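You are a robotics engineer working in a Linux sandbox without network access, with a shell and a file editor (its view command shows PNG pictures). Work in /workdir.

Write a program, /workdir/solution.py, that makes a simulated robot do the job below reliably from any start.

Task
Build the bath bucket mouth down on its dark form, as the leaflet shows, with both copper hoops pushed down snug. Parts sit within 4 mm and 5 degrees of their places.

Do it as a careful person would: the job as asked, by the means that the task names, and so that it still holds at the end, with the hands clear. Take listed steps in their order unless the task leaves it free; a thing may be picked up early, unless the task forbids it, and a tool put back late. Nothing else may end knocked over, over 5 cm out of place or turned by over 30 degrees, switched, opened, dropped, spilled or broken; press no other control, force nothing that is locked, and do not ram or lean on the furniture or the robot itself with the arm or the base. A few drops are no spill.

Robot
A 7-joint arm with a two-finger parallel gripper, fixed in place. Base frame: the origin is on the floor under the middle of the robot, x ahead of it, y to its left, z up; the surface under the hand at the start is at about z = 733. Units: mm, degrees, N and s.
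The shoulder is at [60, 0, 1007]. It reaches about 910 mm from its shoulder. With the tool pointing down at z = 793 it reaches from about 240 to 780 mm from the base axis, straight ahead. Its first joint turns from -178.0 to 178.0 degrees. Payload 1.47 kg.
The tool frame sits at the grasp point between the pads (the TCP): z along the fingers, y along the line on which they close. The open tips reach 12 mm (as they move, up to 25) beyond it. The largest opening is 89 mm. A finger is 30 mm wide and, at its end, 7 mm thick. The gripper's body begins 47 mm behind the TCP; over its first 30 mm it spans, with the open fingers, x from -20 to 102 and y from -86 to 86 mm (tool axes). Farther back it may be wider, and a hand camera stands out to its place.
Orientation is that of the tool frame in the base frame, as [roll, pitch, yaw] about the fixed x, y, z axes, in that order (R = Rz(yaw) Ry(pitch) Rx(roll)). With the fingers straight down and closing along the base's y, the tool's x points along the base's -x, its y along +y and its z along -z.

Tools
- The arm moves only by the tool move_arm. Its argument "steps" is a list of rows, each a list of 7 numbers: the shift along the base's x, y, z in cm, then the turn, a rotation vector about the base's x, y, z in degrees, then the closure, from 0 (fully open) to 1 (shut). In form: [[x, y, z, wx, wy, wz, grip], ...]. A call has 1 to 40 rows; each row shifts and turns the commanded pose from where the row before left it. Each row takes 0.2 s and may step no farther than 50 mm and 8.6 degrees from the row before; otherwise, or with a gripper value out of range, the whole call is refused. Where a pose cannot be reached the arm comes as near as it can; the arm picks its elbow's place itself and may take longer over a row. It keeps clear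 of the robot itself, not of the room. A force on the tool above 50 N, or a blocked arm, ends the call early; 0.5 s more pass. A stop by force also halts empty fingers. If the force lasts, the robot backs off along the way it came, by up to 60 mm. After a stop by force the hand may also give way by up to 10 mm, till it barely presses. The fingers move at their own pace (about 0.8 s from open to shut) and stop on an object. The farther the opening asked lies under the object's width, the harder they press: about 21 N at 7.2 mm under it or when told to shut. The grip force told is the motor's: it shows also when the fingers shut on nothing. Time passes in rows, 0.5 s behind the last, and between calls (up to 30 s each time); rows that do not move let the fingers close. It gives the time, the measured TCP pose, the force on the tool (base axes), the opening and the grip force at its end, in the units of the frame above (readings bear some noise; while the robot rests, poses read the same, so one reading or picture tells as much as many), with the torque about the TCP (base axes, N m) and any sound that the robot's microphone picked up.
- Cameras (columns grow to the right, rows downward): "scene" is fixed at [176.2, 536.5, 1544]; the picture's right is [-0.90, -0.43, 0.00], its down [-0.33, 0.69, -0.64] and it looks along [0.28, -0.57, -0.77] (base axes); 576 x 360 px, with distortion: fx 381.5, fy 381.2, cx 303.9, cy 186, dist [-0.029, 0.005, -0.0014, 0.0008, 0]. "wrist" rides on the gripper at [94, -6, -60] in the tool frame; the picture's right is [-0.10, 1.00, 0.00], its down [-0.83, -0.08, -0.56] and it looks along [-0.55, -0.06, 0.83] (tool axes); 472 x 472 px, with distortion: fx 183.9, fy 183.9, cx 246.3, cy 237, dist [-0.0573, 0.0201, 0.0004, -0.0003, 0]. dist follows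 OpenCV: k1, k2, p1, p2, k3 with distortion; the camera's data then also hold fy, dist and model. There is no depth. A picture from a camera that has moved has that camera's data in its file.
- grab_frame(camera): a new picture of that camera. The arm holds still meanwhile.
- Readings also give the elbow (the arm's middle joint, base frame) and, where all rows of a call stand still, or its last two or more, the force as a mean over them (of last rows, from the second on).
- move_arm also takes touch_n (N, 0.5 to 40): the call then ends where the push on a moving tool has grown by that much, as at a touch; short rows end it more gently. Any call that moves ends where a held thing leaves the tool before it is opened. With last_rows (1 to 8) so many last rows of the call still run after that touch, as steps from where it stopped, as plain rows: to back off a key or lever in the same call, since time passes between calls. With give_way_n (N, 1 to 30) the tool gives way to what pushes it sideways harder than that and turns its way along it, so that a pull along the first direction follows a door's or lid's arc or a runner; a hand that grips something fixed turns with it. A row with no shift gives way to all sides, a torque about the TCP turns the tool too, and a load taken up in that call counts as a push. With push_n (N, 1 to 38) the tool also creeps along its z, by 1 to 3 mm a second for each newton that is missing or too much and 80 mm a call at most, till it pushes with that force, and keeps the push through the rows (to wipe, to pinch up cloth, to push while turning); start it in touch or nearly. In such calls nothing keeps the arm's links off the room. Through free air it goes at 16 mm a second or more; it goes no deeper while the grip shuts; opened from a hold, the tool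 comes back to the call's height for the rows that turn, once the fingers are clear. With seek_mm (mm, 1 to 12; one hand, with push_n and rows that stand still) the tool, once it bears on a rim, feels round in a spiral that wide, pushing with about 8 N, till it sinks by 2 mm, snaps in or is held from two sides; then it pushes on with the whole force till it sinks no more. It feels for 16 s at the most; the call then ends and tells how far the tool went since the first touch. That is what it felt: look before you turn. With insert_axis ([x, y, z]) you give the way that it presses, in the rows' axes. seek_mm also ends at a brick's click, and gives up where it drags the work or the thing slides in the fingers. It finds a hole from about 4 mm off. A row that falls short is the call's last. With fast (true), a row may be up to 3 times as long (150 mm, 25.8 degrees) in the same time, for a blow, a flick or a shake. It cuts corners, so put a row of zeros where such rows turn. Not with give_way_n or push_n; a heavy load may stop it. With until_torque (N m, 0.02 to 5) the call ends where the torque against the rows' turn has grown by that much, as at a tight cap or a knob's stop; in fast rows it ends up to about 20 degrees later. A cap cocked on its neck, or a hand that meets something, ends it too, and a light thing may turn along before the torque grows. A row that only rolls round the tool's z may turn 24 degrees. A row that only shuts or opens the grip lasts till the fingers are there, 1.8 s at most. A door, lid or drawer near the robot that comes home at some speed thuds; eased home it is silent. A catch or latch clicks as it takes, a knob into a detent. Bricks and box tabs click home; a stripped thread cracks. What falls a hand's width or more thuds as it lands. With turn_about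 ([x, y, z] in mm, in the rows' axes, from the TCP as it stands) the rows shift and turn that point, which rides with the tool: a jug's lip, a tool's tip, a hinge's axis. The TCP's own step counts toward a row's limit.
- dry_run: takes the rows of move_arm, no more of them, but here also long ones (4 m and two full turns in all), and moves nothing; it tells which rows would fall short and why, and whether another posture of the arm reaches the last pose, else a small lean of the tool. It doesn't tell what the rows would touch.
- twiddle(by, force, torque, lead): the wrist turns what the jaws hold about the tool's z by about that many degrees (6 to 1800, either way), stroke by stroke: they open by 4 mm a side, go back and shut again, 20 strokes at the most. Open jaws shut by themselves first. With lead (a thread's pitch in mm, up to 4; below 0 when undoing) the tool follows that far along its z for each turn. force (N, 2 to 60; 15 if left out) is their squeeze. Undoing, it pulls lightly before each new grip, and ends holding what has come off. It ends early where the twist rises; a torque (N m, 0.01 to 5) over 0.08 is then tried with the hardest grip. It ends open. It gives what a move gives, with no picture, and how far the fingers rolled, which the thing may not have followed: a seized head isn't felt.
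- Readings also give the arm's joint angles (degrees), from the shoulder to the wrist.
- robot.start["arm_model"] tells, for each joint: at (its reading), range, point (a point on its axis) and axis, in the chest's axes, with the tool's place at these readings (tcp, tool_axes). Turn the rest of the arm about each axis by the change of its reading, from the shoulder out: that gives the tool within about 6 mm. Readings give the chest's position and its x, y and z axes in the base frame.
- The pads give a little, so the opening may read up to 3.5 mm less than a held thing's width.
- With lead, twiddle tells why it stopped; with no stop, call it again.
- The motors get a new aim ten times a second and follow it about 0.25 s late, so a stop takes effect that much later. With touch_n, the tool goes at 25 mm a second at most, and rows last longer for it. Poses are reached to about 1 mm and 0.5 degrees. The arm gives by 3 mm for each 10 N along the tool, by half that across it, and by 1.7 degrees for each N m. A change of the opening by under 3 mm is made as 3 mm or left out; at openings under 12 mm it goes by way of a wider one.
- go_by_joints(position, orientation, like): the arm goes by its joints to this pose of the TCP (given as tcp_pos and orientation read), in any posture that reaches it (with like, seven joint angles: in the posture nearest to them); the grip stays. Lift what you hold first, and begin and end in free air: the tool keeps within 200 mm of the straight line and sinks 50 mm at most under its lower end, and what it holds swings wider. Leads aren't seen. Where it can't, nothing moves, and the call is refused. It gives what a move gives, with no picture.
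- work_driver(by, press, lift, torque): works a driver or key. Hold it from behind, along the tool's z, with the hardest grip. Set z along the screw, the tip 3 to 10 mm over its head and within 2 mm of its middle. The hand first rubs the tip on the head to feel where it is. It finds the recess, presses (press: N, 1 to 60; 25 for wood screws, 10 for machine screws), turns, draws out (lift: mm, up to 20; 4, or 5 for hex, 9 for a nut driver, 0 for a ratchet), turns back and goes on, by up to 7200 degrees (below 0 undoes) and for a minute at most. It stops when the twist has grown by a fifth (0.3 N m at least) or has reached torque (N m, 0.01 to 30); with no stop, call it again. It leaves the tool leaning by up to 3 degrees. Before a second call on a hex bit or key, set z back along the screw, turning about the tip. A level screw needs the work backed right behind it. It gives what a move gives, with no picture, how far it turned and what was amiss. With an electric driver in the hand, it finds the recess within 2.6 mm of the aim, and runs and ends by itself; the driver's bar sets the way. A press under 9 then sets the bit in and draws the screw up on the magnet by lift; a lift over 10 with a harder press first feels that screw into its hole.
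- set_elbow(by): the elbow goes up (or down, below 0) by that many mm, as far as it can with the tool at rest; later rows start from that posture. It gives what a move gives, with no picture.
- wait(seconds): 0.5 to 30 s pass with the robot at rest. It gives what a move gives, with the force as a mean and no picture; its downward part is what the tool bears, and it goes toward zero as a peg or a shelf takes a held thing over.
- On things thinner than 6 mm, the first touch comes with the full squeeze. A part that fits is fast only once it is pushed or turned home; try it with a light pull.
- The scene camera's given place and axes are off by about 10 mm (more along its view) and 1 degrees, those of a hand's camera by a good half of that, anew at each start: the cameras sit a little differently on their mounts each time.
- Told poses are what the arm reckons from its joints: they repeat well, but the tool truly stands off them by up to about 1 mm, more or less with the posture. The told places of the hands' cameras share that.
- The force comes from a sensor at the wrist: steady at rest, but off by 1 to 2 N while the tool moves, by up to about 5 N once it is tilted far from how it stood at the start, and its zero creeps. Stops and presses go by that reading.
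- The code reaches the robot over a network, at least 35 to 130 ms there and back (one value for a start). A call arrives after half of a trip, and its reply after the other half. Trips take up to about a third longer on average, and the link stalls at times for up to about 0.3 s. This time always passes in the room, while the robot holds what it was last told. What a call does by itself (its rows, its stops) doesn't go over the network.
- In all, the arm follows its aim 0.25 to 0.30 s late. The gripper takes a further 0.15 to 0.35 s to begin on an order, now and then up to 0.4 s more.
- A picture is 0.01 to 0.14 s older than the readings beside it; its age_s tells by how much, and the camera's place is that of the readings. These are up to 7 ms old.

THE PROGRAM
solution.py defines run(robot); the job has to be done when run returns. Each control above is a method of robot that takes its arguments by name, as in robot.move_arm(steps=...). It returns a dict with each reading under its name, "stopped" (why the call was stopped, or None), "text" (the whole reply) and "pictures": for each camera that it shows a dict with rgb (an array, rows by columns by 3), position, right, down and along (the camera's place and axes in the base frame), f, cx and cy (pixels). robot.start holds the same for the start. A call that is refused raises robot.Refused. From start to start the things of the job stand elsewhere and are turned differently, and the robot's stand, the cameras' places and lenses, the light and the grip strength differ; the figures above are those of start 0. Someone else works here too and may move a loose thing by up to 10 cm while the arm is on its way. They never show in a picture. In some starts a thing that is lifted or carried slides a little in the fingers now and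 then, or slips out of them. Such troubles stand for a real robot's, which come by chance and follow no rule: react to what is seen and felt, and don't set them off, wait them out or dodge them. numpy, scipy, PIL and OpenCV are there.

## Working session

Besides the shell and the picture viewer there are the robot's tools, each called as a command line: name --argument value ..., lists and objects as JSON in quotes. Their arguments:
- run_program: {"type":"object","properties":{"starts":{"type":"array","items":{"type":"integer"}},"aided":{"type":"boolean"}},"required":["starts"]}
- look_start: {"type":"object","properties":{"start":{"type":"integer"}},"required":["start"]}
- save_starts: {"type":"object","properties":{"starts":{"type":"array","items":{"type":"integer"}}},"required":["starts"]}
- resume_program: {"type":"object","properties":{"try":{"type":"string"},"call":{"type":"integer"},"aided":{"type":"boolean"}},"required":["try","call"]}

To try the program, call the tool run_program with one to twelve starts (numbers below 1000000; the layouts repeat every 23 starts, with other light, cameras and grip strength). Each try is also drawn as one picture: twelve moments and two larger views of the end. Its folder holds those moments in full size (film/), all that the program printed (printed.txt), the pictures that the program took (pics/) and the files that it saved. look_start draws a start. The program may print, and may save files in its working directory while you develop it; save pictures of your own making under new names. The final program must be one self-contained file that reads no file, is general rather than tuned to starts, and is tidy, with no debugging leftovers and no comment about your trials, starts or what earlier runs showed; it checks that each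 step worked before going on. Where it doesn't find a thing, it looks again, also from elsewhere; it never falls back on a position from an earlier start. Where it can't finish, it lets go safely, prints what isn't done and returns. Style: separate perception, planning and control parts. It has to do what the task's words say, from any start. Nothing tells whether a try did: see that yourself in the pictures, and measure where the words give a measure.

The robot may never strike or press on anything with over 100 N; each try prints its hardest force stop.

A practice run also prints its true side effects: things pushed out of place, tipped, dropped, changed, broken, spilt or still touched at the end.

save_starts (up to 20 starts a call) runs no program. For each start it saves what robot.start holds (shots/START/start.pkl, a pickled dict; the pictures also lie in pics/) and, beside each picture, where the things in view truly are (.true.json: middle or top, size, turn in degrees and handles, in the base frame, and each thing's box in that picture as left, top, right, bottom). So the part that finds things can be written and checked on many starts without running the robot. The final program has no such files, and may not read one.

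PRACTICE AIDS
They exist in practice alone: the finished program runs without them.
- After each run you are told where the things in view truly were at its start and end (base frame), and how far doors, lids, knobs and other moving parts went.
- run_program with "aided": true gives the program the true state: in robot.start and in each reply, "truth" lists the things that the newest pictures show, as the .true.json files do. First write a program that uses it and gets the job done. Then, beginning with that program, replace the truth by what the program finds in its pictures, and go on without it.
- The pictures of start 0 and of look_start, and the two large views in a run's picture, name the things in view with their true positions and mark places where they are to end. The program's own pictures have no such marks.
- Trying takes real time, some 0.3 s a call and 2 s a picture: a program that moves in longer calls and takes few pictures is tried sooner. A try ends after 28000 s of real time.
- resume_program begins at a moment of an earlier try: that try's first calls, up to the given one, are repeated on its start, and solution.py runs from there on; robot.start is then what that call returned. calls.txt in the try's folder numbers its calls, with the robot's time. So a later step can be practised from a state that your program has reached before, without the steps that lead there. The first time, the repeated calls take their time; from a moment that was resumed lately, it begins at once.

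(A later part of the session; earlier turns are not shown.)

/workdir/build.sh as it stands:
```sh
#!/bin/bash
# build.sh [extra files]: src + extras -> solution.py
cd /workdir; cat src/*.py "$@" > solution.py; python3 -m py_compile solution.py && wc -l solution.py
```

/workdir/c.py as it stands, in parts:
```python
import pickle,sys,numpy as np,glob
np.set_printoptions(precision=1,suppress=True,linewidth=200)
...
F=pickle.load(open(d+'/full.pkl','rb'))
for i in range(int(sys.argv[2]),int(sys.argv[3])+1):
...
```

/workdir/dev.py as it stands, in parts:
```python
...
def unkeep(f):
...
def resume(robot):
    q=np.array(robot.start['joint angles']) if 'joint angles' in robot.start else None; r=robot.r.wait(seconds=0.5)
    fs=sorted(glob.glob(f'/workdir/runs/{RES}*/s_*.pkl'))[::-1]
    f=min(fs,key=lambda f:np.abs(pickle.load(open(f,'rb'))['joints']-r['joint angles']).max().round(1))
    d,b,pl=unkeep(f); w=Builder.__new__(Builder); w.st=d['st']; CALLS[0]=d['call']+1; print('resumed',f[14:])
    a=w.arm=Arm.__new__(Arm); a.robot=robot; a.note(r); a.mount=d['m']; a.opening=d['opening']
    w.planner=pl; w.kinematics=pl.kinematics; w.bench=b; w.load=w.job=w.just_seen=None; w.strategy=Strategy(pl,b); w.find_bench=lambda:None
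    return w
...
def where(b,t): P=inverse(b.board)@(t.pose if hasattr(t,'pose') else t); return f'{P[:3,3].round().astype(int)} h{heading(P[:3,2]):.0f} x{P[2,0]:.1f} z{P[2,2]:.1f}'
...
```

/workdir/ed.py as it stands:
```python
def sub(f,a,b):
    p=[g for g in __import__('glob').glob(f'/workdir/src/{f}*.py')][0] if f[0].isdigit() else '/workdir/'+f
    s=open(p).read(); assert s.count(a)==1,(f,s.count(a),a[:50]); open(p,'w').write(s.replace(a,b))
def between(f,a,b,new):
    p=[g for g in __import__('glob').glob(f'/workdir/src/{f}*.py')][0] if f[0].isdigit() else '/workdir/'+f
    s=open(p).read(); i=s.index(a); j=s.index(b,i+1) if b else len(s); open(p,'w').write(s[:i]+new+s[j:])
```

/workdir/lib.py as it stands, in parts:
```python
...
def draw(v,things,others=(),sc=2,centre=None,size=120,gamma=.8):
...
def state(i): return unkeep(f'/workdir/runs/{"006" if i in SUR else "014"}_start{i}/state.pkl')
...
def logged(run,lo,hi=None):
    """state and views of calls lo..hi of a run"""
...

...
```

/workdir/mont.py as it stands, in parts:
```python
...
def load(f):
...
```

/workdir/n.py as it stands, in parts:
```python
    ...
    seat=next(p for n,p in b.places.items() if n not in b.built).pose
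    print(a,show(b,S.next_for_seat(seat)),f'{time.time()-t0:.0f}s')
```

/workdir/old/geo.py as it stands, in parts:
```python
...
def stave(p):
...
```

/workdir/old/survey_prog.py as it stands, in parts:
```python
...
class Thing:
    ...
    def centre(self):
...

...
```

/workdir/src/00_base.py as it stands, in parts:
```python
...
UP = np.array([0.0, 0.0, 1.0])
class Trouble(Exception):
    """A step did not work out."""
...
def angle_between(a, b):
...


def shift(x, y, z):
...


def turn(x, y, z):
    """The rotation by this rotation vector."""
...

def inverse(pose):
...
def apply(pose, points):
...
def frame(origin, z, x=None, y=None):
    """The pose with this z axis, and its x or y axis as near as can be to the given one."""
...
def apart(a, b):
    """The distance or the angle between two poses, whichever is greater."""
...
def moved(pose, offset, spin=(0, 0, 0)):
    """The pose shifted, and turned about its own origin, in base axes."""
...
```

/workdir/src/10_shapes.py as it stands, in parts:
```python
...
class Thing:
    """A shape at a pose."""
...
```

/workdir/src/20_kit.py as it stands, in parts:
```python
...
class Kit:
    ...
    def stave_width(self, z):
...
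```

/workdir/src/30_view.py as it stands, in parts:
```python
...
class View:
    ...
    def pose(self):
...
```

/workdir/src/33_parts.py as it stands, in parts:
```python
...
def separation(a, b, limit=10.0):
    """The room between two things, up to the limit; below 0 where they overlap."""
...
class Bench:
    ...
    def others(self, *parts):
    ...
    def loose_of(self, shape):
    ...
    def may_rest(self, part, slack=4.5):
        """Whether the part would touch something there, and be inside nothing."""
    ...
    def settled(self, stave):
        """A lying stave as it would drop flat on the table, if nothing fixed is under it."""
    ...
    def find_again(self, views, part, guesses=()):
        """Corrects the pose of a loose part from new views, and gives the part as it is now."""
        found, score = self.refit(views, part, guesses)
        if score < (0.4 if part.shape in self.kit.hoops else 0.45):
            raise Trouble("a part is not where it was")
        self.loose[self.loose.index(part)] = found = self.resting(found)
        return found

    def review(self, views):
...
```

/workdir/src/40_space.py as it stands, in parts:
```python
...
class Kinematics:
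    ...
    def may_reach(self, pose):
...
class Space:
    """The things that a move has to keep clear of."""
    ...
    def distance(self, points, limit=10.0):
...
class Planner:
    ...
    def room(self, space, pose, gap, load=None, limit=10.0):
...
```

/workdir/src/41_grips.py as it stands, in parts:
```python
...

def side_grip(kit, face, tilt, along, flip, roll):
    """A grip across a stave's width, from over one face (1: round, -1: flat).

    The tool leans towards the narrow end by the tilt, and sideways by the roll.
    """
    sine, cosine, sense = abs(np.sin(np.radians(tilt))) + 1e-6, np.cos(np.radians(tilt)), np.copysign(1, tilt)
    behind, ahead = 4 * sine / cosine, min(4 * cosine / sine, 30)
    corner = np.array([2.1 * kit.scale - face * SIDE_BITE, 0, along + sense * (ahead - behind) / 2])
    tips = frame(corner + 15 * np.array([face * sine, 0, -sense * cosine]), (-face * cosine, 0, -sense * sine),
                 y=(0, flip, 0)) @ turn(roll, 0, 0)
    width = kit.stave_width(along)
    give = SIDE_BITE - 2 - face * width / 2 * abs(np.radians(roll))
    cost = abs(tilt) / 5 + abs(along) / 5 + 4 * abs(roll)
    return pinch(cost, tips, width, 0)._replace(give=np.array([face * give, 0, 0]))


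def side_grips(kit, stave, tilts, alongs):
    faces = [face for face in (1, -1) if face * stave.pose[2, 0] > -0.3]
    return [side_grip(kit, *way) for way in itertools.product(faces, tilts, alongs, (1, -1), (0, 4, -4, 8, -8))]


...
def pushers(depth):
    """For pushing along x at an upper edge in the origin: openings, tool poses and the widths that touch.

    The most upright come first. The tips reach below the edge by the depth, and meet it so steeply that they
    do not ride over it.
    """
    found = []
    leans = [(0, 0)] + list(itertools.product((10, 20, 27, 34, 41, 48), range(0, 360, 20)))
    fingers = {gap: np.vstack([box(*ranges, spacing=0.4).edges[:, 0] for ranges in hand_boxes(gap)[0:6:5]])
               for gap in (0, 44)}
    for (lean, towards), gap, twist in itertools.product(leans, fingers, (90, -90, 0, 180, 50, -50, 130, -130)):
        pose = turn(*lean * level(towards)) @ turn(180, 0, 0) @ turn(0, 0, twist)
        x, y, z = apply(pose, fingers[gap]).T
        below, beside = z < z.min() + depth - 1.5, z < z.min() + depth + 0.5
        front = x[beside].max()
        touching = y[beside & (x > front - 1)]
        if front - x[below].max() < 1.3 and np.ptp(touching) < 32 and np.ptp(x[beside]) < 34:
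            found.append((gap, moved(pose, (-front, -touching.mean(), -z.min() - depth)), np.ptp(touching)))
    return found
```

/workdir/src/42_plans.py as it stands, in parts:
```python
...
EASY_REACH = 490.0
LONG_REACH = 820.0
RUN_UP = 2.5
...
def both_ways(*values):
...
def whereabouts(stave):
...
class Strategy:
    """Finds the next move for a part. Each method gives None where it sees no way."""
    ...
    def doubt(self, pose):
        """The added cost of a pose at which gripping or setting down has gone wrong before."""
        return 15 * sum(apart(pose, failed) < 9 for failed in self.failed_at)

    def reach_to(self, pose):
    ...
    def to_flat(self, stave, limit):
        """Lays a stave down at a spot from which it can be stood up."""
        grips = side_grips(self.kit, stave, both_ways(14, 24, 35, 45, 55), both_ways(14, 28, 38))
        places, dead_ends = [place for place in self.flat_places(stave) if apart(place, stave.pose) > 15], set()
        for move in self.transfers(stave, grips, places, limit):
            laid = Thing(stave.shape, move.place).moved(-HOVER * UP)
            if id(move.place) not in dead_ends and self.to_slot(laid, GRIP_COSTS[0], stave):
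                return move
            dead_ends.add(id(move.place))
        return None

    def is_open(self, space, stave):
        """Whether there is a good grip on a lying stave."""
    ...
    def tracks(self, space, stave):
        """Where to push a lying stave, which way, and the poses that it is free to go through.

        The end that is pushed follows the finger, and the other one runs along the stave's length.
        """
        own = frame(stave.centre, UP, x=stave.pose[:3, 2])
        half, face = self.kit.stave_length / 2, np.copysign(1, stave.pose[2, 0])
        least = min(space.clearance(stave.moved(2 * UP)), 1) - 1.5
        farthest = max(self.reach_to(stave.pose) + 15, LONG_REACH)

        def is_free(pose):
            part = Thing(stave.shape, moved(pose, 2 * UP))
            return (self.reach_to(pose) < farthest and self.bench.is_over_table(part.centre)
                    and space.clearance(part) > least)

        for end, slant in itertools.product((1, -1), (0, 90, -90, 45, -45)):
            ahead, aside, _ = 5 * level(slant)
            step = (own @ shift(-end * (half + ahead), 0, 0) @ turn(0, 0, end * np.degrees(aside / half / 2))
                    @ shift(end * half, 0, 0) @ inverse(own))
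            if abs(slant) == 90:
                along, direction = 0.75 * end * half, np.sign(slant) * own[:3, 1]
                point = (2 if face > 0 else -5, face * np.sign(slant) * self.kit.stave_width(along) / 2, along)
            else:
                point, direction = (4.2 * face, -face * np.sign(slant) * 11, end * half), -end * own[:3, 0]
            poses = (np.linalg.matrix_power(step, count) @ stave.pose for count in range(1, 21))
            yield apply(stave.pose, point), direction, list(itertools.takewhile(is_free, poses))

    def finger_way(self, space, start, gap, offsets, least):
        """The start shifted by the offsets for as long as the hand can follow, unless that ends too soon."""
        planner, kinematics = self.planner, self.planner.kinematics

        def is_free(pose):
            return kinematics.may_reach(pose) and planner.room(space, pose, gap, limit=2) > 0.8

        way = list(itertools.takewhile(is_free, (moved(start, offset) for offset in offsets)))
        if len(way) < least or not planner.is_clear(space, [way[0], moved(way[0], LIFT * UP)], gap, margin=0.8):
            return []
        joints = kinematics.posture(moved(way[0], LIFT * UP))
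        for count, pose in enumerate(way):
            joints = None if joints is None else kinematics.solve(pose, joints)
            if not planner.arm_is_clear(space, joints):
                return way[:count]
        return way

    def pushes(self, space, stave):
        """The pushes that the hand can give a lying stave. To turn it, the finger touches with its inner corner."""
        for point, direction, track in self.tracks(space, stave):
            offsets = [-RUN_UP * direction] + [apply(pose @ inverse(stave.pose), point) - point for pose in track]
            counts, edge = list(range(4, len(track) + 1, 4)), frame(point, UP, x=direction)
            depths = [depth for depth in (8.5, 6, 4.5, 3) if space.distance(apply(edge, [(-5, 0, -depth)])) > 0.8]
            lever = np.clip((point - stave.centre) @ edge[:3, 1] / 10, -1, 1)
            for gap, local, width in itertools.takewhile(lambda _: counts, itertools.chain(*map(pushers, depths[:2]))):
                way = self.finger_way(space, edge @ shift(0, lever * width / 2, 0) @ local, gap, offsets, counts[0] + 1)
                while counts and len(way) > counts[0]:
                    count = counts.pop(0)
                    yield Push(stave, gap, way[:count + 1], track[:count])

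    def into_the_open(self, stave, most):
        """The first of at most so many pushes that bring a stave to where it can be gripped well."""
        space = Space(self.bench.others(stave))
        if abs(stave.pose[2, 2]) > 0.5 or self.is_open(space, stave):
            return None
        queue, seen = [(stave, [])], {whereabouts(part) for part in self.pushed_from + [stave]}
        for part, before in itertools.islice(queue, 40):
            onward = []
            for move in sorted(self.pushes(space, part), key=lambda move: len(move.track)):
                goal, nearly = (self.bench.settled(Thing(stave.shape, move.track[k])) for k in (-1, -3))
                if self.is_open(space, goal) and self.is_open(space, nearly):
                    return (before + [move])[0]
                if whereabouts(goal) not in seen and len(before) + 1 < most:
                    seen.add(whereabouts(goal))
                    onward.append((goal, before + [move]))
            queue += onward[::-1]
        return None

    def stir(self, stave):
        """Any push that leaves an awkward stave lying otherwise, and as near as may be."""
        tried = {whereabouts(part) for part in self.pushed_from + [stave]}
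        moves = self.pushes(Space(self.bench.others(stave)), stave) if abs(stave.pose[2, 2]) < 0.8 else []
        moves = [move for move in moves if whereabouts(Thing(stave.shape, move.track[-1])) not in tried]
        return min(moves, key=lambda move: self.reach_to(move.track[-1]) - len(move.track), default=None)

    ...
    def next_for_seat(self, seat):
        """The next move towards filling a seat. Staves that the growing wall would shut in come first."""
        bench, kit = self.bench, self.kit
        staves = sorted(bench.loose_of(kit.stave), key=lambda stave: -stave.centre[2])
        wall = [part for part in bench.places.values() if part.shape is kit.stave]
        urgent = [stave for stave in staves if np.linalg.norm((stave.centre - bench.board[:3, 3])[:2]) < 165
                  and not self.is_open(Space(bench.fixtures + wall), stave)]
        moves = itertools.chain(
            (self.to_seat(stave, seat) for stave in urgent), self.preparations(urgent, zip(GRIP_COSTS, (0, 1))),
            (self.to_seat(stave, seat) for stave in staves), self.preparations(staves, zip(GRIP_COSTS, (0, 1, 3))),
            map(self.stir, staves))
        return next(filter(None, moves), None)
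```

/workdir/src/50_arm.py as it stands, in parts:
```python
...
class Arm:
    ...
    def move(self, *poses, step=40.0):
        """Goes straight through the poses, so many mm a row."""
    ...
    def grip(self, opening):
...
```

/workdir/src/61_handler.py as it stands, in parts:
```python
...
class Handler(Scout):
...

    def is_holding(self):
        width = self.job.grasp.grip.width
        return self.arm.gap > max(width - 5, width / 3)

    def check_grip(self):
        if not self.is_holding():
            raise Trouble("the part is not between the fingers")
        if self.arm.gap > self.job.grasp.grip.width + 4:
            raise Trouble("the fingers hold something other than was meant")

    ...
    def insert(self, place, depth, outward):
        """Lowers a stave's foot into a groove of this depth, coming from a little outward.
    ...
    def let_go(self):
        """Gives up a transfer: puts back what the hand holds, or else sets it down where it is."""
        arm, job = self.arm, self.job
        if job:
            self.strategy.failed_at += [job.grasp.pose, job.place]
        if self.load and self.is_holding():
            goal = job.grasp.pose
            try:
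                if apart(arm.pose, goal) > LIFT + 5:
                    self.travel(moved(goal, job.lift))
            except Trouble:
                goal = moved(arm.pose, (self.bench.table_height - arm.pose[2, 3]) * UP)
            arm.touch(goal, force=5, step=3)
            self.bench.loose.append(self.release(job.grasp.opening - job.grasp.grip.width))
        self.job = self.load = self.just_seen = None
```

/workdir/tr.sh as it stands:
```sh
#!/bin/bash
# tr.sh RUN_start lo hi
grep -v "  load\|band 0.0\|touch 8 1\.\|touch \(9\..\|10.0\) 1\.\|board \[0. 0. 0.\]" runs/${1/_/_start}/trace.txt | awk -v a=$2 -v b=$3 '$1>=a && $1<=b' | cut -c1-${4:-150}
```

```bash
cd /workdir && cat > /tmp/ed2.py <<'E'
import sys; sys.path.insert(0,'/workdir')
from ed import *
sub('41','def side_grip(kit, face, tilt, along, flip, roll):','def side_grip(kit, face, tilt, along, flip, roll, skew):')
sub('41','''    The tool leans towards the narrow end by the tilt, and sideways by the roll.
''','''    The tool leans towards the narrow end by the tilt and sideways by the roll, and is askew over the face by the skew.
''')
sub('41','''    width = kit.stave_width(along)
    give''','''    tips = shift(0, 0, along) @ turn(skew, 0, 0) @ shift(0, 0, -along) @ tips
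    width = kit.stave_width(along) + abs(skew) / 8
    give''')
sub('41','4 * abs(roll)\n','4 * abs(roll) + 1.65 * abs(skew)\n')
sub('41','''def side_grips(kit, stave, tilts, alongs):''','''def side_grips(kit, stave, tilts, alongs, skews=(0,)):''')
sub('41','''    return [side_grip(kit, *way) for way in itertools.product(faces, tilts, alongs, (1, -1), (0, 4, -4, 8, -8))]
''','''    ways = itertools.product(faces, tilts, alongs, (1, -1), (0, 4, -4, 8, -8), skews)
    return [side_grip(kit, *way) for way in ways]
''')
sub('42','''both_ways(14, 28, 38))
        places, dead''','''both_ways(14, 28, 38))
        grips += side_grips(self.kit, stave, (45, -45, 55, -55), (20, -20, 28, -28), skews=(25, -25))
        places, dead''')
sub('42','LONG_REACH = 820.0','LONG_REACH = 870.0')
sub('42','''            lever = np.clip(''','''            counts = [] if counts and self.doubt(track[3]) else counts
            lever = np.clip(''')
sub('42','at which gripping or setting down has gone wrong before','at which gripping, pushing or setting down has gone wrong before')
sub('61','''part, guesses)

    def poise''','''part, guesses)
        if apart(part.pose, self.just_seen.pose) < 3:
            self.strategy.failed_at.append(move.track[3])
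            raise Trouble("a stave did not follow a push")

    def poise''')
sub('61','if self.load and self.is_holding():','if self.load and arm.gap > 1.2:')
sub('61','''    def is_holding(self):
        width = self.job.grasp.grip.width
        return self.arm.gap > max(width - 5, width / 3)

    def check_grip(self):
        if not self.is_holding():
            raise Trouble("the part is not between the fingers")
        if self.arm.gap > self.job.grasp.grip.width + 4:''','''    def check_grip(self):
        width = self.job.grasp.grip.width
        if self.arm.gap < max(width - 5, width / 3):
            raise Trouble("the part is not between the fingers")
        if self.arm.gap > width + 4:''')
sub('33','''        if score < (0.4 if part.shape in self.kit.hoops else 0.45):
''','''        if score < (0.4 if part.shape in self.kit.hoops else 0.45 if self.may_rest(found) else 0.6):
''')
E
python /tmp/ed2.py; grep -n is_holding src/* dev.py; python n.py 039_89:733 039_89:780 039_89:807 039_89:834 043_89:889 039_79:647; sed -n 30,91p src/50_arm.py
```

```text
039_89:733 PUSH [225 403  -3] h-8 x1.0 z-0.0 -> [300 381  -3] h31 x1.0 z-0.0 lean 20 g0 3s
039_89:780 PUSH [273 396  -3] h1 x1.0 z-0.0 -> [319 384  -3] h25 x1.0 z-0.0 lean 20 g0 3s
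039_89:807 PUSH [313 392  -3] h9 x1.0 z-0.0 -> [328 388  -3] h17 x1.0 z-0.0 lean 27 g0 3s
039_89:834 PUSH [341 394  -3] h15 x1.0 z-0.0 -> [340 404  -3] h4 x1.0 z-0.0 lean 34 g0 2s
043_89:889 NONE 3s
039_79:647 pick [250 352  -3] h-101 x1.0 z0.0 c56 w50 -> [ 109 -252   31] h-90 x1.0 z0.0 2s
            try:
                self.note(self.robot.move_arm(steps=rows[first:first + 40], **options))
            except self.robot.Refused as refusal:
                raise Trouble(f"a move was refused: {refusal}") from refusal
            if self.stopped:
                break

    def rows_through(self, poses, step, step_angle=8.0):
        way = [self.pose]
        for pose in poses:
            way += between(way[-1], pose, step, step_angle)
        return [self.row(*difference(a, b)) for a, b in zip(way, way[1:])]

    def move(self, *poses, step=40.0):
        """Goes straight through the poses, so many mm a row."""
        self.run_rows(self.rows_through(poses, step) + [self.row()])
        if self.stopped:
            raise Trouble(f"a move was stopped: {self.stopped}")

    def move_by(self, offset, step=40.0):
        self.move(moved(self.pose, offset), step=step)

    def settle(self, pose, step=40.0):
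        """Goes to the pose, and makes up for what it falls short by."""
        self.move(pose, step=step)
        offset, spin = difference(self.pose, pose)
        if np.linalg.norm(offset) > 0.3 or np.linalg.norm(spin) > 0.15:
            self.move(pose)
        if np.linalg.norm(difference(self.pose, pose)[0]) > 3:
            raise Trouble("the arm fell short of a pose")

    def touch(self, *poses, force, step=2.0):
        """Goes through the poses until the push has grown by the force. Tells how far short it stayed."""
        self.run_rows(self.rows_through(poses, step), touch_n=float(force))
        return float(np.linalg.norm(difference(self.pose, poses[-1])[0]))

    def rest(self):
        """Holds still for a steady reading of the force."""
        self.run_rows([self.row()] * 2)
        return self.force

    def grip(self, opening):
        self.opening = opening
        self.run_rows([self.row()] * 2)

    def go_by_joints(self, pose, joints):
        """Goes to the pose in the posture of these joints. Tells whether the robot took that on."""
        angles = Rotation.from_matrix(pose[:3, :3]).as_euler("xyz", degrees=True)
        try:
            self.note(self.robot.go_by_joints(position=pose[:3, 3].tolist(), orientation=angles.tolist(),
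                                              like=joints.tolist()))
        except self.robot.Refused:
            return False
        if self.stopped:
            raise Trouble(f"a move was stopped: {self.stopped}")
        return True

    def look(self):
        picture = self.robot.grab_frame(camera="wrist")["pictures"]["wrist"]
        return View(picture, self.pose, self.mount, self.pose, self.gap)
```

```bash
cd /workdir && grep PUSH /tmp/t.out | sed 's/[FS]\[[^]]*\]//g' | cut -c1-150; cat > e18.py <<'E'
from lib import *
seen=set()
for i in range(23):
    d,b,pl=state(i); o=[]
    for t in b.loose_of(b.kit.stave):
        if abs(t.pose[2,2])<.5 and b.basket and separation(t,b.basket,90.)<60: o.append(f'{where(b,t)} gap {separation(t,b.basket,90.):.0f} r {np.hypot(*(t.centre-pl.kinematics.shoulder)[:2]):.0f}')
    if o: print(i,o)
E
python e18.py; grep -l "push" runs/03[3-9]*/trace.txt | while read f; do echo -n "$(echo $f | cut -d/ -f2):$(grep -c ' push ' $f) "; done
```

```text
3 6s B60 .......... .PUSH[60 0 l10 g0]   .
4 7s B-60 ..........  20 PUSH[32 -15 l20 g44]   20 
10 48s B-60 ......10 ...PUSH[63 -31 l41 g0] PUSH[100 -0 l10 g0]   .PUSH[32 -16 l48 g0] PUSH[20 -22 l27 g0]  .
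12 5s B60 ...........PUSH[47 23 l27 g0]  .
17 5s B-60 ..........  .PUSH[100 0 l27 g0]  .
18 15s B-60 ...10 .....  .  .PUSH[32 -17 l34 g0] PUSH[30 -35 l34 g0]   .
20 24s B-60  ........ . .  .PUSH[32 16 l10 g0] PUSH[47 -24 l48 g0] PUSH[20 -23 l27 g0]   .
22 9s B60 ......... 10  10 PUSH[16 -8 l10 g0]   .
0 ['[  5 402   3] h-110 x-1.0 z0.1 gap 53 r 473']
1 ['[197 316  -3] h-135 x-1.0 z-0.0 gap 46 r 729', '[ 68 416   1] h29 x-1.0 z-0.1 gap 7 r 680']
2 ['[ 64 386  16] h-89 x0.9 z0.2 gap 26 r 568', '[192 297  -3] h-61 x-1.0 z0.0 gap 55 r 643']
3 ['[193 309  -3] h-72 x-1.0 z-0.0 gap 52 r 637', '[148 403  -3] h-10 x-1.0 z-0.0 gap 0 r 636']
4 ['[215 345  -3] h-5 x1.0 z-0.0 gap 41 r 839', '[ 19 471  -3] h128 x1.0 z0.0 gap 28 r 766']
7 ['[ 51 416  -3] h7 x-1.0 z0.0 gap 4 r 718', '[181 346   1] h154 x-1.0 z0.1 gap 32 r 783']
8 ['[128 368  26] h-126 x1.0 z-0.0 gap 9 r 642', '[190 335   1] h47 x-1.0 z-0.1 gap 32 r 676']
10 ['[213 291  -3] h-62 x1.0 z0.0 gap 58 r 799']
11 ['[209 343  -3] h-24 x-1.0 z0.0 gap 25 r 728']
12 ['[184 324   0] h118 x-1.0 z0.1 gap 32 r 756']
13 ['[203 315  -3] h-43 x-1.0 z-0.0 gap 46 r 754', '[ 56 405   3] h60 x-1.0 z-0.1 gap 12 r 668']
15 ['[199 301  -3] h144 x-1.0 z-0.0 gap 59 r 655']
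16 ['[ 86 358  25] h-58 x1.0 z0.0 gap 33 r 710']
17 ['[156 384   0] h150 x-1.0 z-0.0 gap 13 r 784']
18 ['[102 404   0] h-8 x-1.0 z0.0 gap 18 r 792', '[168 323  -2] h82 x-1.0 z-0.0 gap 58 r 804']
20 ['[225 403  -3] h-9 x1.0 z-0.0 gap -4 r 798']
22 ['[180 298   0] h111 x-1.0 z0.0 gap 54 r 701']
035_start27:4 035_start33:8 036_start35:2 036_start40:2 036_start41:5 036_start43:7 036_start45:3 038_start49:2 038_start56:7 039_start73:0 039_start74:3 039_start76:2 039_start79:9 039_start81:2 039_start87:3 039_start89:6 039_start91:1 
```

```bash
cd /workdir && ./build.sh dev.py
```

```text
2454 solution.py
```

resume_program --try "039_start89" --call 730

```text
start 89: the program ran to its end; ended at 2291 s after 731 calls; force stops 0; side effects: none; picture: runs/046_start89/film.png
truly, at the start (base frame, mm): bucket bottom middle [410.0, 358.0, 810.0], turned -174.0 degrees; bucket stave middle [583.0, 254.0, 783.0], turned 96.0 degrees; bucket stave middle [579.0, 293.0, 783.0], turned 96.0 degrees; bucket stave middle [669.0, 361.0, 729.0], turned -165.0 degrees; bucket stave middle [571.0, 369.0, 783.0], turned 96.0 degrees; bucket stave middle [568.0, 408.0, 783.0], turned 96.0 degrees; bucket stave middle [678.0, 504.0, 729.0], turned 177.0 degrees; bucket stave middle [631.0, -81.0, 783.0], turned 96.0 degrees; bucket stave middle [454.0, -82.0, 738.0], turned -37.0 degrees; bucket stave middle [622.0, -149.0, 783.0], turned -84.0 degrees; bucket stave middle [579.0, -34.0, 738.0], turned -124.0 degrees; bucket stave middle [629.0, -225.0, 783.0], turned -84.0 degrees; bucket stave middle [633.0, -264.0, 783.0], turned -84.0 degrees; large copper hoop middle [471.0, -253.0, 740.0], turned -10.0 degrees; small copper hoop middle [390.0, 337.0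, 740.0], turned 172.0 degrees; bucket form middle [493.0, 81.0, 775.0], turned -84.0 degrees
truly, at the end (base frame, mm): bucket bottom middle [493.0, 82.0, 823.0], turned 36.0 degrees; bucket stave middle [459.0, 1.0, 795.0], turned -115.0 degrees; bucket stave middle [503.0, -6.0, 795.0], turned -85.0 degrees; bucket stave middle [442.0, 151.0, 795.0], turned 126.0 degrees; bucket stave middle [579.0, 91.0, 795.0], turned 6.0 degrees; bucket stave middle [423.0, 29.0, 795.0], turned -144.0 degrees; bucket stave middle [781.0, 520.0, 729.0], turned -170.0 degrees; bucket stave middle [562.0, 133.0, 795.0], turned 35.0 degrees; bucket stave middle [528.0, 161.0, 795.0], turned 65.0 degrees; bucket stave middle [545.0, 11.0, 795.0], turned -55.0 degrees; bucket stave middle [484.0, 168.0, 795.0], turned 96.0 degrees; bucket stave middle [572.0, 46.0, 795.0], turned -24.0 degrees; bucket stave middle [406.0, 71.0, 795.0], turned -174.0 degrees; large copper hoop middle [471.0, -253.0, 740.0], turned -10.0 degrees; small copper hoop middle [390.0, 337.0, 740.0], turned 172.0 degrees; bucket form middle [493.0, 81.0, 775.0], turned -84.0 degrees
resumed 039_start89/s_0733.pkl
Trouble: no stave that can be gripped is in sight.
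Trouble: no stave that can be gripped is in sight.
Trouble: no stave that can be gripped is in sight.
Trouble: no stave that can be gripped is in sight.
Trouble: no stave that can be gripped is in sight.
Trouble: no stave that can be gripped is in sight.
Trouble: no stave that can be gripped is in sight.
Trouble: no stave that can be gripped is in sight.
missing 3
```

```bash
cd /workdir && ./tr.sh 046_89 0 9000 | grep -v "touch\|review\|board\|STEP\|band" | cut -c1-150 | head -16
```

```text
 734     0  push [225 403  -3] h-8 x1.0 z-0.0 -> [300 381  -3] h31 x1.0 z-0.0 lean 20 g0
 754  1158   seen 0.72 [ 0.1  0.  -0.2] [-0.1 -0.1 -0.2] [225 403  -3] h-9 x1.0 z-0.0
 754  1158  push [225 403  -3] h-9 x1.0 z-0.0 -> [300 381  -3] h31 x1.0 z-0.0 lean 20 g0
 780  1200   seen 0.7 [ 0.1  0.1 16.8] [ 5.7 -0.  -0. ] [242 400  -3] h-3 x1.0 z-0.0
 780  1200  push [242 400  -3] h-3 x1.0 z-0.0 -> [303 385  -3] h29 x1.0 z-0.0 lean 20 g0
 807  1244   seen 0.69 [ 0.1  2.1 21.5] [ 4.2  0.1 -0.1] [263 397  -3] h1 x1.0 z-0.0
 807  1244  push [263 397  -3] h1 x1.0 z-0.0 -> [309 386  -3] h25 x1.0 z-0.0 lean 20 g0
 834  1290   seen 0.73 [ 0.4 -0.5 14.9] [ 4.1 -0.2 -0.3] [278 398  -3] h5 x1.0 z-0.0
 834  1290  push [278 398  -3] h5 x1.0 z-0.0 -> [309 390  -3] h21 x1.0 z-0.0 lean 20 g0
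 861  1332   seen 0.69 [ 0.   0.4 13.9] [ 3.8  0.3 -0.3] [292 399  -3] h9 x1.0 z-0.0
 861  1332  push [292 399  -3] h9 x1.0 z-0.0 -> [307 395  -3] h17 x1.0 z-0.0 lean 20 g0
 888  1375   seen 0.65 [ 0.1  0.7 10.4] [ 2.6  0.  -0.2] [302 400  -3] h12 x1.0 z-0.0
 888  1375  push [302 400  -3] h12 x1.0 z-0.0 -> [301 410  -3] h1 x1.0 z-0.0 lean 27 g0
 915  1417   seen 0.59 [  0.  -10.1   1.4] [-9.2 -0.1  0.5] [301 410  -3] h3 x1.0 z-0.0
 915  1417  push [301 410  -3] h3 x1.0 z-0.0 -> [316 404  -3] h11 x1.0 z-0.0 lean 27 g0
 942  1459   seen 0.61 [-0.2  0.3  8.9] [1.5 0.2 0.2] [310 410  -3] h4 x1.0 z-0.0
```

```bash
cd /workdir && python c.py 046_89 757 762 | cut -c1-190;  python c.py 046_89 784 788 | cut -c1-190; python c.py 039_89 758 760 | cut -c1-190
```

```text
757 move 3r [  0.3   0.1 -19.7] [ 0.  -0.   0.1] g1.00 
     [606.9 480.5 787.2] [-160.3    3.4  -92.4] [ 0.4 -0.3  0.7] [0.  0.1 0. ] [ 44.5  53.   -1.   73.  -17.6  39.1 149.2] 0.0  
758 move 9r [  0.8   0.1 -35.5] [ 0.  -0.   0.1] g1.00 {'touch_n': 8.0}
     [609.2 480.4 753.1] [-160.3    3.4  -92.4] [ 0.5 -0.6  0.9] [0.1 0.1 0. ] [ 44.7  57.   -1.8  71.9 -17.7  36.2 149.8] 0.0  
759 move 2r [-1.5  0.2 -1.4] [ 0.  -0.   0.1] g1.00 
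     [607.2 481.  751.8] [-160.3    3.5  -92.4] [ 0.5 -0.2  0.7] [0.  0.1 0. ] [ 44.9  56.9  -1.9  72.3 -17.7  35.9 150.1] 0.0  
760 move 21r [ 97.  -45.5  -0.1] [-0.1 -0.   0.1] g1.00 {'touch_n': 7.0}
     [703.8 435.3 750.7] [-160.3    3.5  -91.9] [ 0.4 -0.3  0.5] [0.  0.1 0. ] [ 35.9  69.7   0.4  49.1 -13.9  44.3 137. ] 0.0  
761 move 2r [-2.5  0.3  0. ] [0. 0. 0.] g1.00 
     [701.7 435.6 751.6] [-160.3    3.4  -91.9] [ 0.4 -0.7  0.6] [0.1 0.1 0. ] [ 36.1  69.    0.2  50.3 -14.   43.8 137.3] 0.0  
762 move 4r [ 0.  0. 20.] [0. 0. 0.] g1.00 {'touch_n': 8.0}
     [701.7 435.8 771.3] [-160.3    3.5  -91.9] [ 0.4 -0.8  0.5] [0.1 0.1 0. ] [ 36.1  66.8   0.3  51.  -13.7  45.2 136.8] 0.0  
784 move 10r [ -0.1  -0.9 -36.2] [-0.   0.2  0.2] g1.00 {'touch_n': 8.0}
     [627.  471.6 751.9] [-160.5    3.2  -86.9] [ 0.3 -0.5  0.7] [0.1 0.1 0. ] [ 43.9  58.2  -3.4  70.4 -12.2  34.9 138.9] 0.0  
785 move 2r [0.1 1.3 0. ] [ 0.2 -0.2  0.3] g1.00 
     [627.2 473.8 752.1] [-160.7    3.6  -86.4] [ 0.6 -0.3  0.5] [0.  0.1 0. ] [ 43.4  58.4  -2.8  69.9 -11.9  34.9 138.1] 0.0  
786 move 17r [ 79.3 -34.7  -0.2] [-0.2 -0.4 -0.2] g1.00 {'touch_n': 7.0}
     [658.3 453.3 751.5] [-160.1    3.4  -86.8] [ 0.6 -0.5  0.5] [0.1 0.1 0. ] [ 40.7  60.9  -3.   65.9 -11.2  35.8 135.2] 0.0 stopped in row 9: the force on the tool changed by as much as w
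787 move 2r [-2.5  0.4  0. ] [0. 0. 0.] g1.00 
     [655.5 454.5 751.9] [-160.     3.4  -86.8] [ 0.5 -0.8  0.2] [0.1 0.1 0. ] [ 41.   60.4  -3.1  66.7 -11.3  35.4 135.5] 0.0  
788 move 4r [ 0.  0. 20.] [0. 0. 0.] g1.00 {'touch_n': 8.0}
     [655.5 453.9 771.4] [-160.1    3.4  -86.8] [ 0.4 -0.7  0.6] [0.1 0.1 0. ] [ 41.   58.2  -3.   67.3 -11.   37.  135. ] 0.0  
758 move 2r [ 0.3 -0.7  0.2] [-0.3  0.1  0.1] g1.00 
     [608.6 496.4 750.2] [-146.4    0.    -3.1] [ 1.1 -0.7 -0.2] [0.1 0.1 0.1] [36.5 58.4  1.7 72.4 44.7 34.7  5.9] 0.0  
759 move 21r [ 89.3 -47.3  -0.4] [ 0.4 -0.   0.2] g1.00 {'touch_n': 7.0}
     [663.1 459.3 750.9] [-146.     0.2   -2.6] [ 1.2 -0.9  0.4] [0.2 0.1 0.1] [30.9 64.5  1.  60.7 42.  42.7  5.3] 0.0 stopped in row 16: the force on the tool changed by as much as was ask
760 move 2r [-2.5  0.4  0. ] [0. 0. 0.] g1.00 
     [660.9 458.8 750.2] [-145.9    0.3   -2.6] [ 1.  -0.9 -0.4] [0.2 0.1 0.1] [30.9 64.   1.1 61.7 42.2 42.2  5. ] 0.0  
```

```bash
cd /workdir && cat > /tmp/ed3.py <<'E'
import sys; sys.path.insert(0,'/workdir')
from ed import *
between('42','        for end, slant in itertools.product','    def finger_way','''        def track(step):
            poses = (own @ np.linalg.matrix_power(step, count) @ inverse(own) @ stave.pose for count in range(1, 21))
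            return list(itertools.takewhile(is_free, poses))

        for end, side in itertools.product((1, -1), (0, 1, -1)):
            point = apply(stave.pose, (4.2 * face, -15 * face * side, end * half))
            yield point, -end * own[:3, 0], track(shift(-5 * end, 0.3 * side, 0) @ turn(0, 0, 1.7 * end * side))
        for end, side in itertools.product((1, -1), (1, -1)):
            along = 0.75 * end * half
            point = apply(stave.pose, (2 if face > 0 else -5, face * side * self.kit.stave_width(along) / 2, along))
            yield point, side * own[:3, 1], track(shift(0, 2.7 * side, 0) @ turn(0, 0, 2.6 * end * side))

''')
sub('42','''        The end that is pushed follows the finger, and the other one runs along the stave's length.
''','''        Pushed at an end, it goes straight or veers; pushed from the side, it turns about its other end.
''')
sub('41','''    The most upright come first. The tips reach below the edge by the depth, and meet it so steeply that they
    do not ride over it.
''','''    The tips reach below the edge by the depth. The most upright come first, and those last that overhang it
    so far that they may ride over it.
''')
between('41','        if front - x[below].max() < 1.3','    return found','''        overhang = front - x[below].max()
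        if overhang < 2.4 and np.ptp(touching) < 32 and np.ptp(x[beside]) < 34:
            pose = moved(pose, (-front, -touching.mean(), -z.min() - depth))
            (steep if overhang < 1.3 else shallow).append((gap, pose, np.ptp(touching)))
''')
sub('41','''    found = []
    leans''','''    steep, shallow = [], []
    leans''')
sub('41','    return found','    return steep + shallow')
E
python /tmp/ed3.py; tail -8 src/41_grips.py; python n.py 039_89:733 039_89:780 039_89:807 039_89:834 043_89:889 043_89:808 046_89:834 039_79:365
```

```text
        touching = y[beside & (x > front - 1)]
        overhang = front - x[below].max()
        if overhang < 2.4 and np.ptp(touching) < 32 and np.ptp(x[beside]) < 34:
            pose = moved(pose, (-front, -touching.mean(), -z.min() - depth))
            (steep if overhang < 1.3 else shallow).append((gap, pose, np.ptp(touching)))
    return steep + shallow


039_89:733 PUSH [225 403  -3] h-8 x1.0 z-0.0 -> [205 406  -3] h-2 x1.0 z-0.0 lean 41 g0 14s
039_89:780 PUSH [273 396  -3] h1 x1.0 z-0.0 -> [293 396  -3] h8 x1.0 z-0.0 lean 20 g0 6s
039_89:807 PUSH [313 392  -3] h9 x1.0 z-0.0 -> [320 372  -3] h30 x1.0 z-0.0 lean 48 g0 1s
039_89:834 NONE 2s
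043_89:889 PUSH [265 399  -3] h11 x1.0 z-0.0 -> [284 404  -3] h4 x1.0 z-0.0 lean 34 g0 5s
043_89:808 PUSH [212 402  -3] h-10 x1.0 z-0.0 -> [251 395  -3] h-10 x1.0 z-0.0 lean 20 g44 14s
046_89:834 PUSH [278 398  -3] h5 x1.0 z-0.0 -> [298 400  -3] h-1 x1.0 z-0.0 lean 41 g0 4s
039_79:365 PUSH [212 291  -3] h-62 x1.0 z-0.0 -> [264 294  -3] h-114 x1.0 z-0.0 lean 41 g0 19s
```

```bash
cd /workdir && cat > e19.py <<'E'
from lib import *
d,b,pl=unkeep('/workdir/runs/039_start89/s_0753.pkl'); S=Strategy(pl,b); t0=b.loose_of(b.kit.stave)[0]; sp=Space(b.others(t0))
L=inverse(b.board)@t0.pose
for x,y,h in [(225,403,-8),(245,402,-2),(265,401,5),(285,401,11),(305,402,16),(210,402,-14)]:
    t=Thing(t0.shape,b.board@shift(x,y,0)@turn(0,0,h+8.4)@shift(-L[0,3],-L[1,3],0)@L); out=[]
    for k,(point,direction,track) in enumerate(S.tracks(sp,t)):
        if k<6 or direction@b.board[:3,1]>0: continue
        offs=[-RUN_UP*direction]+[apply(p@inverse(t.pose),point)-point for p in track]; edge=frame(point,UP,x=direction); lever=np.clip((point-t.centre)@edge[:3,1]/10,-1,1)
        o=[]
        for depth in (6,4.5,3):
            best=max(((pl.room(sp,P,g),angle_between(P[:3,2],-UP)) for g,l,w in pushers(depth) for P in [moved(edge@shift(0,lever*w/2,0)@l,offs[0])] if g==0 and pl.kinematics.may_reach(P)),default=(-99,0))
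            o.append(f'{best[0]:.1f}@{best[1]:.0f}')
        out.append(f'end{k} n{len(track)} gap {b.basket.distance(point[None],50)[0]:.0f} {o}')
    print(x,y,h,out)
E
python e19.py; grep -h basket shots/20/pics/*.true.json | head -0; python - <<'E'
import json,glob
for f in sorted(glob.glob('/workdir/shots/*/pics/*.true.json'))[:60]:
    j=json.load(open(f)); j=j if isinstance(j,list) else j.get('things',j)
    for t in j:
        if 'basket' in t['name']: print(f[15:22],json.dumps(t)[:160])
E
```

```text
225 403 -8 ["end7 n20 gap 12 ['-6.8@41', '-5.8@41', '-4.4@48']", "end9 n20 gap 0 ['-14.3@48', '-12.9@48', '-13.2@41']"]
245 402 -2 ["end7 n20 gap 8 ['-18.1@48', '-16.6@48', '-15.1@48']", "end9 n20 gap 5 ['-11.7@48', '-11.1@34', '-10.9@48']"]
265 401 5 ["end7 n20 gap 5 ['-23.7@48', '-99.0@0', '-99.0@0']", "end9 n20 gap 10 ['-8.5@41', '-7.4@41', '-5.9@48']"]
285 401 11 ["end7 n20 gap 1 ['-99.0@0', '-99.0@0', '-99.0@0']", "end9 n20 gap 14 ['-5.0@48', '-3.6@48', '-2.2@48']"]
305 402 16 ["end7 n20 gap -3 ['-99.0@0', '-99.0@0', '-99.0@0']", "end9 n20 gap 17 ['-4.4@48', '-3.0@48', '-1.5@48']"]
210 402 -14 ["end7 n20 gap 17 ['-0.9@41', '0.3@48', '1.9@48']", "end9 n20 gap -2 ['-16.6@48', '-15.2@48', '-14.4@48']"]
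```

```bash
cd /workdir && cat > /tmp/ed4.py <<'E'
import sys; sys.path.insert(0,'/workdir')
from ed import *
between('42','        queue, seen = [(stave, [])]','    def stir','''
        def promise(entry):
            part, before = entry
            return (space.distance([part.centre + 70 * UP], 100.0) - max(self.reach_to(part.pose) - 750, 0) / 4
                    - 8 * len(before))

        queue, seen = [(stave, [])], {whereabouts(part) for part in self.pushed_from + [stave]}
        for _ in itertools.takewhile(lambda _: queue, range(80)):
            queue.sort(key=promise)
            part, before = queue.pop()
            for move in sorted(self.pushes(space, part), key=lambda move: len(move.track)):
                goal, nearly = (self.bench.settled(Thing(stave.shape, move.track[k])) for k in (-1, -3))
                if self.is_open(space, goal) and self.is_open(space, nearly):
                    self.plan = before + [move]
                    return (before + [move])[0]
                if whereabouts(goal) not in seen and len(before) + 1 < most:
                    seen.add(whereabouts(goal))
                    queue.append((goal, before + [move]))
        return None

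''')
sub('42','(0, 1, 3)','(0, 1, 5)')
sub('42','space.distance([part.centre + 70 * UP], 100.0)','space.distance(part.centre[None] + 70 * UP, 100.0)')
E
python /tmp/ed4.py; sed -i "s/    print(a,show(b,S.next_for_seat(seat)),f'{time.time()-t0:.0f}s')/    print(a,show(b,S.next_for_seat(seat)),f'{time.time()-t0:.0f}s',[where(b,m.track[-1])[:18] for m in getattr(S,'plan',[])[1:]])/" n.py; for a in 039_89:733 039_89:780 039_89:807 043_89:889 043_89:808 046_89:834 039_79:365; do python n.py $a & done; wait
```

```text
039_89:807 PUSH [313 392  -3] h9 x1.0 z-0.0 -> [320 372  -3] h30 x1.0 z-0.0 lean 48 g0 7s []
046_89:834 PUSH [278 398  -3] h5 x1.0 z-0.0 -> [298 400  -3] h-1 x1.0 z-0.0 lean 41 g0 15s []
043_89:889 PUSH [265 399  -3] h11 x1.0 z-0.0 -> [284 404  -3] h4 x1.0 z-0.0 lean 34 g0 19s []
039_89:780 PUSH [273 396  -3] h1 x1.0 z-0.0 -> [293 396  -3] h8 x1.0 z-0.0 lean 20 g0 22s []
039_89:733 PUSH [225 403  -3] h-8 x1.0 z-0.0 -> [205 406  -3] h-2 x1.0 z-0.0 lean 41 g0 34s []
043_89:808 PUSH [212 402  -3] h-10 x1.0 z-0.0 -> [192 406  -3] h-3 x1.0 z-0.0 lean 34 g0 56s ['[ 92 411  -3] h-3 ', '[ -8 417  -3] h-3 ', '[-107  423   -3] h', '[-167  426   -3] h']
039_79:365 PUSH [212 291  -3] h-62 x1.0 z-0.0 -> [236 312  -3] h-31 x1.0 z-0.0 lean 34 g44 121s ['[228 292  -3] h-10']
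```

```bash
cd /workdir && ./tr.sh 036_43 0 9000 | grep -v "touch\|review\|board\|STEP\|band" | grep -A16 -m1 " push" | cut -c1-130; python - <<'E'
import sys; sys.path.insert(0,'/workdir')
from lib import *
d,b,pl=unkeep('/workdir/runs/039_start89/s_0753.pkl'); c=b.kit.board.corners; print(c.min(0),c.max(0)); 
b,pl,V=logged('039_start89',734,753); t=b.loose_of(b.kit.stave)[0]
cv2.imwrite('v/p.png',np.vstack([np.hstack([draw(v,[b.basket],[],sc=2,centre=t.centre-30*b.board[:3,0],size=220) for v in V[k:k+3]]) for k in (0,3)]))
E
```

```text
 273   407  push [  74 -123    6] h50 x1.0 z-0.0 -> [  61 -138    6] h50 x1.0 z-0.0 lean 0 g0
 292   464   seen 0.87 [-0.2 -0.1  0.1] [-0.  -0.1  0.1] [  74 -122    6] h50 x1.0 z-0.0
 292   464  push [  74 -122    6] h50 x1.0 z-0.0 -> [  61 -138    6] h50 x1.0 z-0.0 lean 0 g0
 319   507   seen 0.87 [-0.1  0.1 -0.4] [-0.  -0.2  0. ] [  74 -123    6] h50 x1.0 z-0.0
 319   507  push [  74 -123    6] h50 x1.0 z-0.0 -> [  61 -138    6] h50 x1.0 z-0.0 lean 0 g0
 346   552   seen 0.87 [  0.1  -0.5 -14.4] [-0.1  0.   0.2] [  64 -134    6] h50 x1.0 z-0.0
 346   552  pick [ 106 -241   51] h93 x0.1 z1.0 c0 -> [-87  -2  62] h1 x0.1 z1.0
 352   564   seen 0.77 [ 0.1  0.1 -0.3] [-0.1  0.1  0.2] [ 106 -241   51] h92 x0.1 z1.0
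 357   574  picked True 10.4 10.45 [-0.1 -0.4 -0.4]
 369   594  pick [ 121 -174   51] h-90 x0.1 z1.0 c0 -> [-75 -45  62] h31 x0.1 z1.0
 376   602   seen 0.74 [-0.3 -0.   0.1] [-0.  -0.3  0. ] [ 121 -175   51] h-90 x0.1 z1.0
 381   610  picked True 10.4 10.45 [ 0.  -0.2 -0.4]
 393   628  pick [106 318  51] h-93 x0.1 z1.0 c0 -> [-42 -76  62] h61 x0.1 z1.0
 400   637   seen 0.86 [-0.3  0.5 -0. ] [ 0.1 -0.2 -0.1] [106 318  51] h-92 x0.1 z1.0
 405   646  picked True 10.4 10.45 [ 0.  -0.2 -0.2]
 417   666  pick [106 164  51] h-91 x0.1 z1.0 c0 -> [  2 -87  62] h91 x0.1 z1.0
 424   675   seen 0.69 [ 0.1 -0.2 -0.1] [-0.1  0.1 -0.1] [106 164  51] h-91 x0.1 z1.0
[-182.9 -394.9   -8.6] [144.4 394.9   0. ]
```

View /workdir/v/p.png

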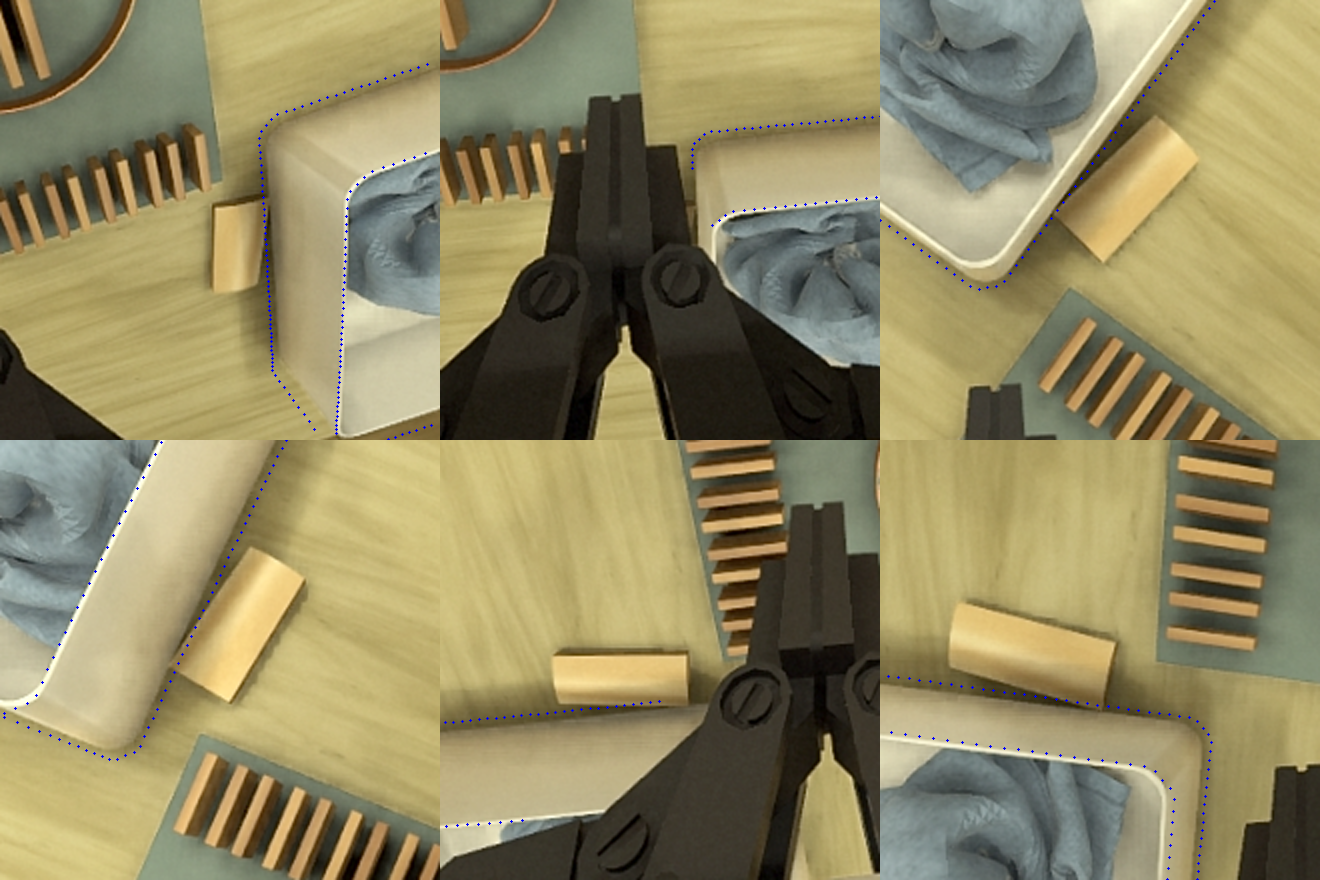

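```bash
cd /workdir && ./tr.sh 036_43 500 9000 | grep -v "touch\|review\|board\|STEP\|band" | grep -A9 -m1 " push" | cut -c1-130; ls -d runs/*start20 runs/*start66 2>/dev/null | tr '\n' ' '
```

```text
 824  1311  push [225 403  -3] h-8 x1.0 z0.0 -> [300 382  -3] h31 x1.0 z0.0 lean 34 g0
 844  1337   seen 0.75 [ 0.1 -0.1  0.1] [ 0.  -0.1 -0.1] [225 403  -3] h-8 x1.0 z-0.0
 844  1337  push [225 403  -3] h-8 x1.0 z-0.0 -> [300 382  -3] h31 x1.0 z-0.0 lean 34 g0
 870  1379   seen 0.8 [ 0.8  1.  51.9] [12.3  0.1 -0.7] [277 395  -2] h4 x1.0 z-0.0
 870  1379  push [277 395  -2] h4 x1.0 z-0.0 -> [323 385  -2] h28 x1.0 z-0.0 lean 27 g0
 897  1427   seen 0.82 [-0.7  5.9 38.5] [8.  0.1 0.3] [315 392  -3] h12 x1.0 z-0.0
 897  1427  push [315 392  -3] h12 x1.0 z-0.0 -> [323 373  -3] h34 x1.0 z-0.0 lean 41 g0
 924  1470   seen 0.83 [-0.  24.8  5.3] [13.7 -0.1  1.6] [326 368  -3] h26 x1.0 z-0.0
 924  1470  pick [326 368  -3] h26 x1.0 z-0.0 c11 -> [106 285  30] h90 x1.0 z0.0
 931  1487  picked True 46.8 47.06 [-0.3 -1.1  0.1]
runs/014_start20 
```

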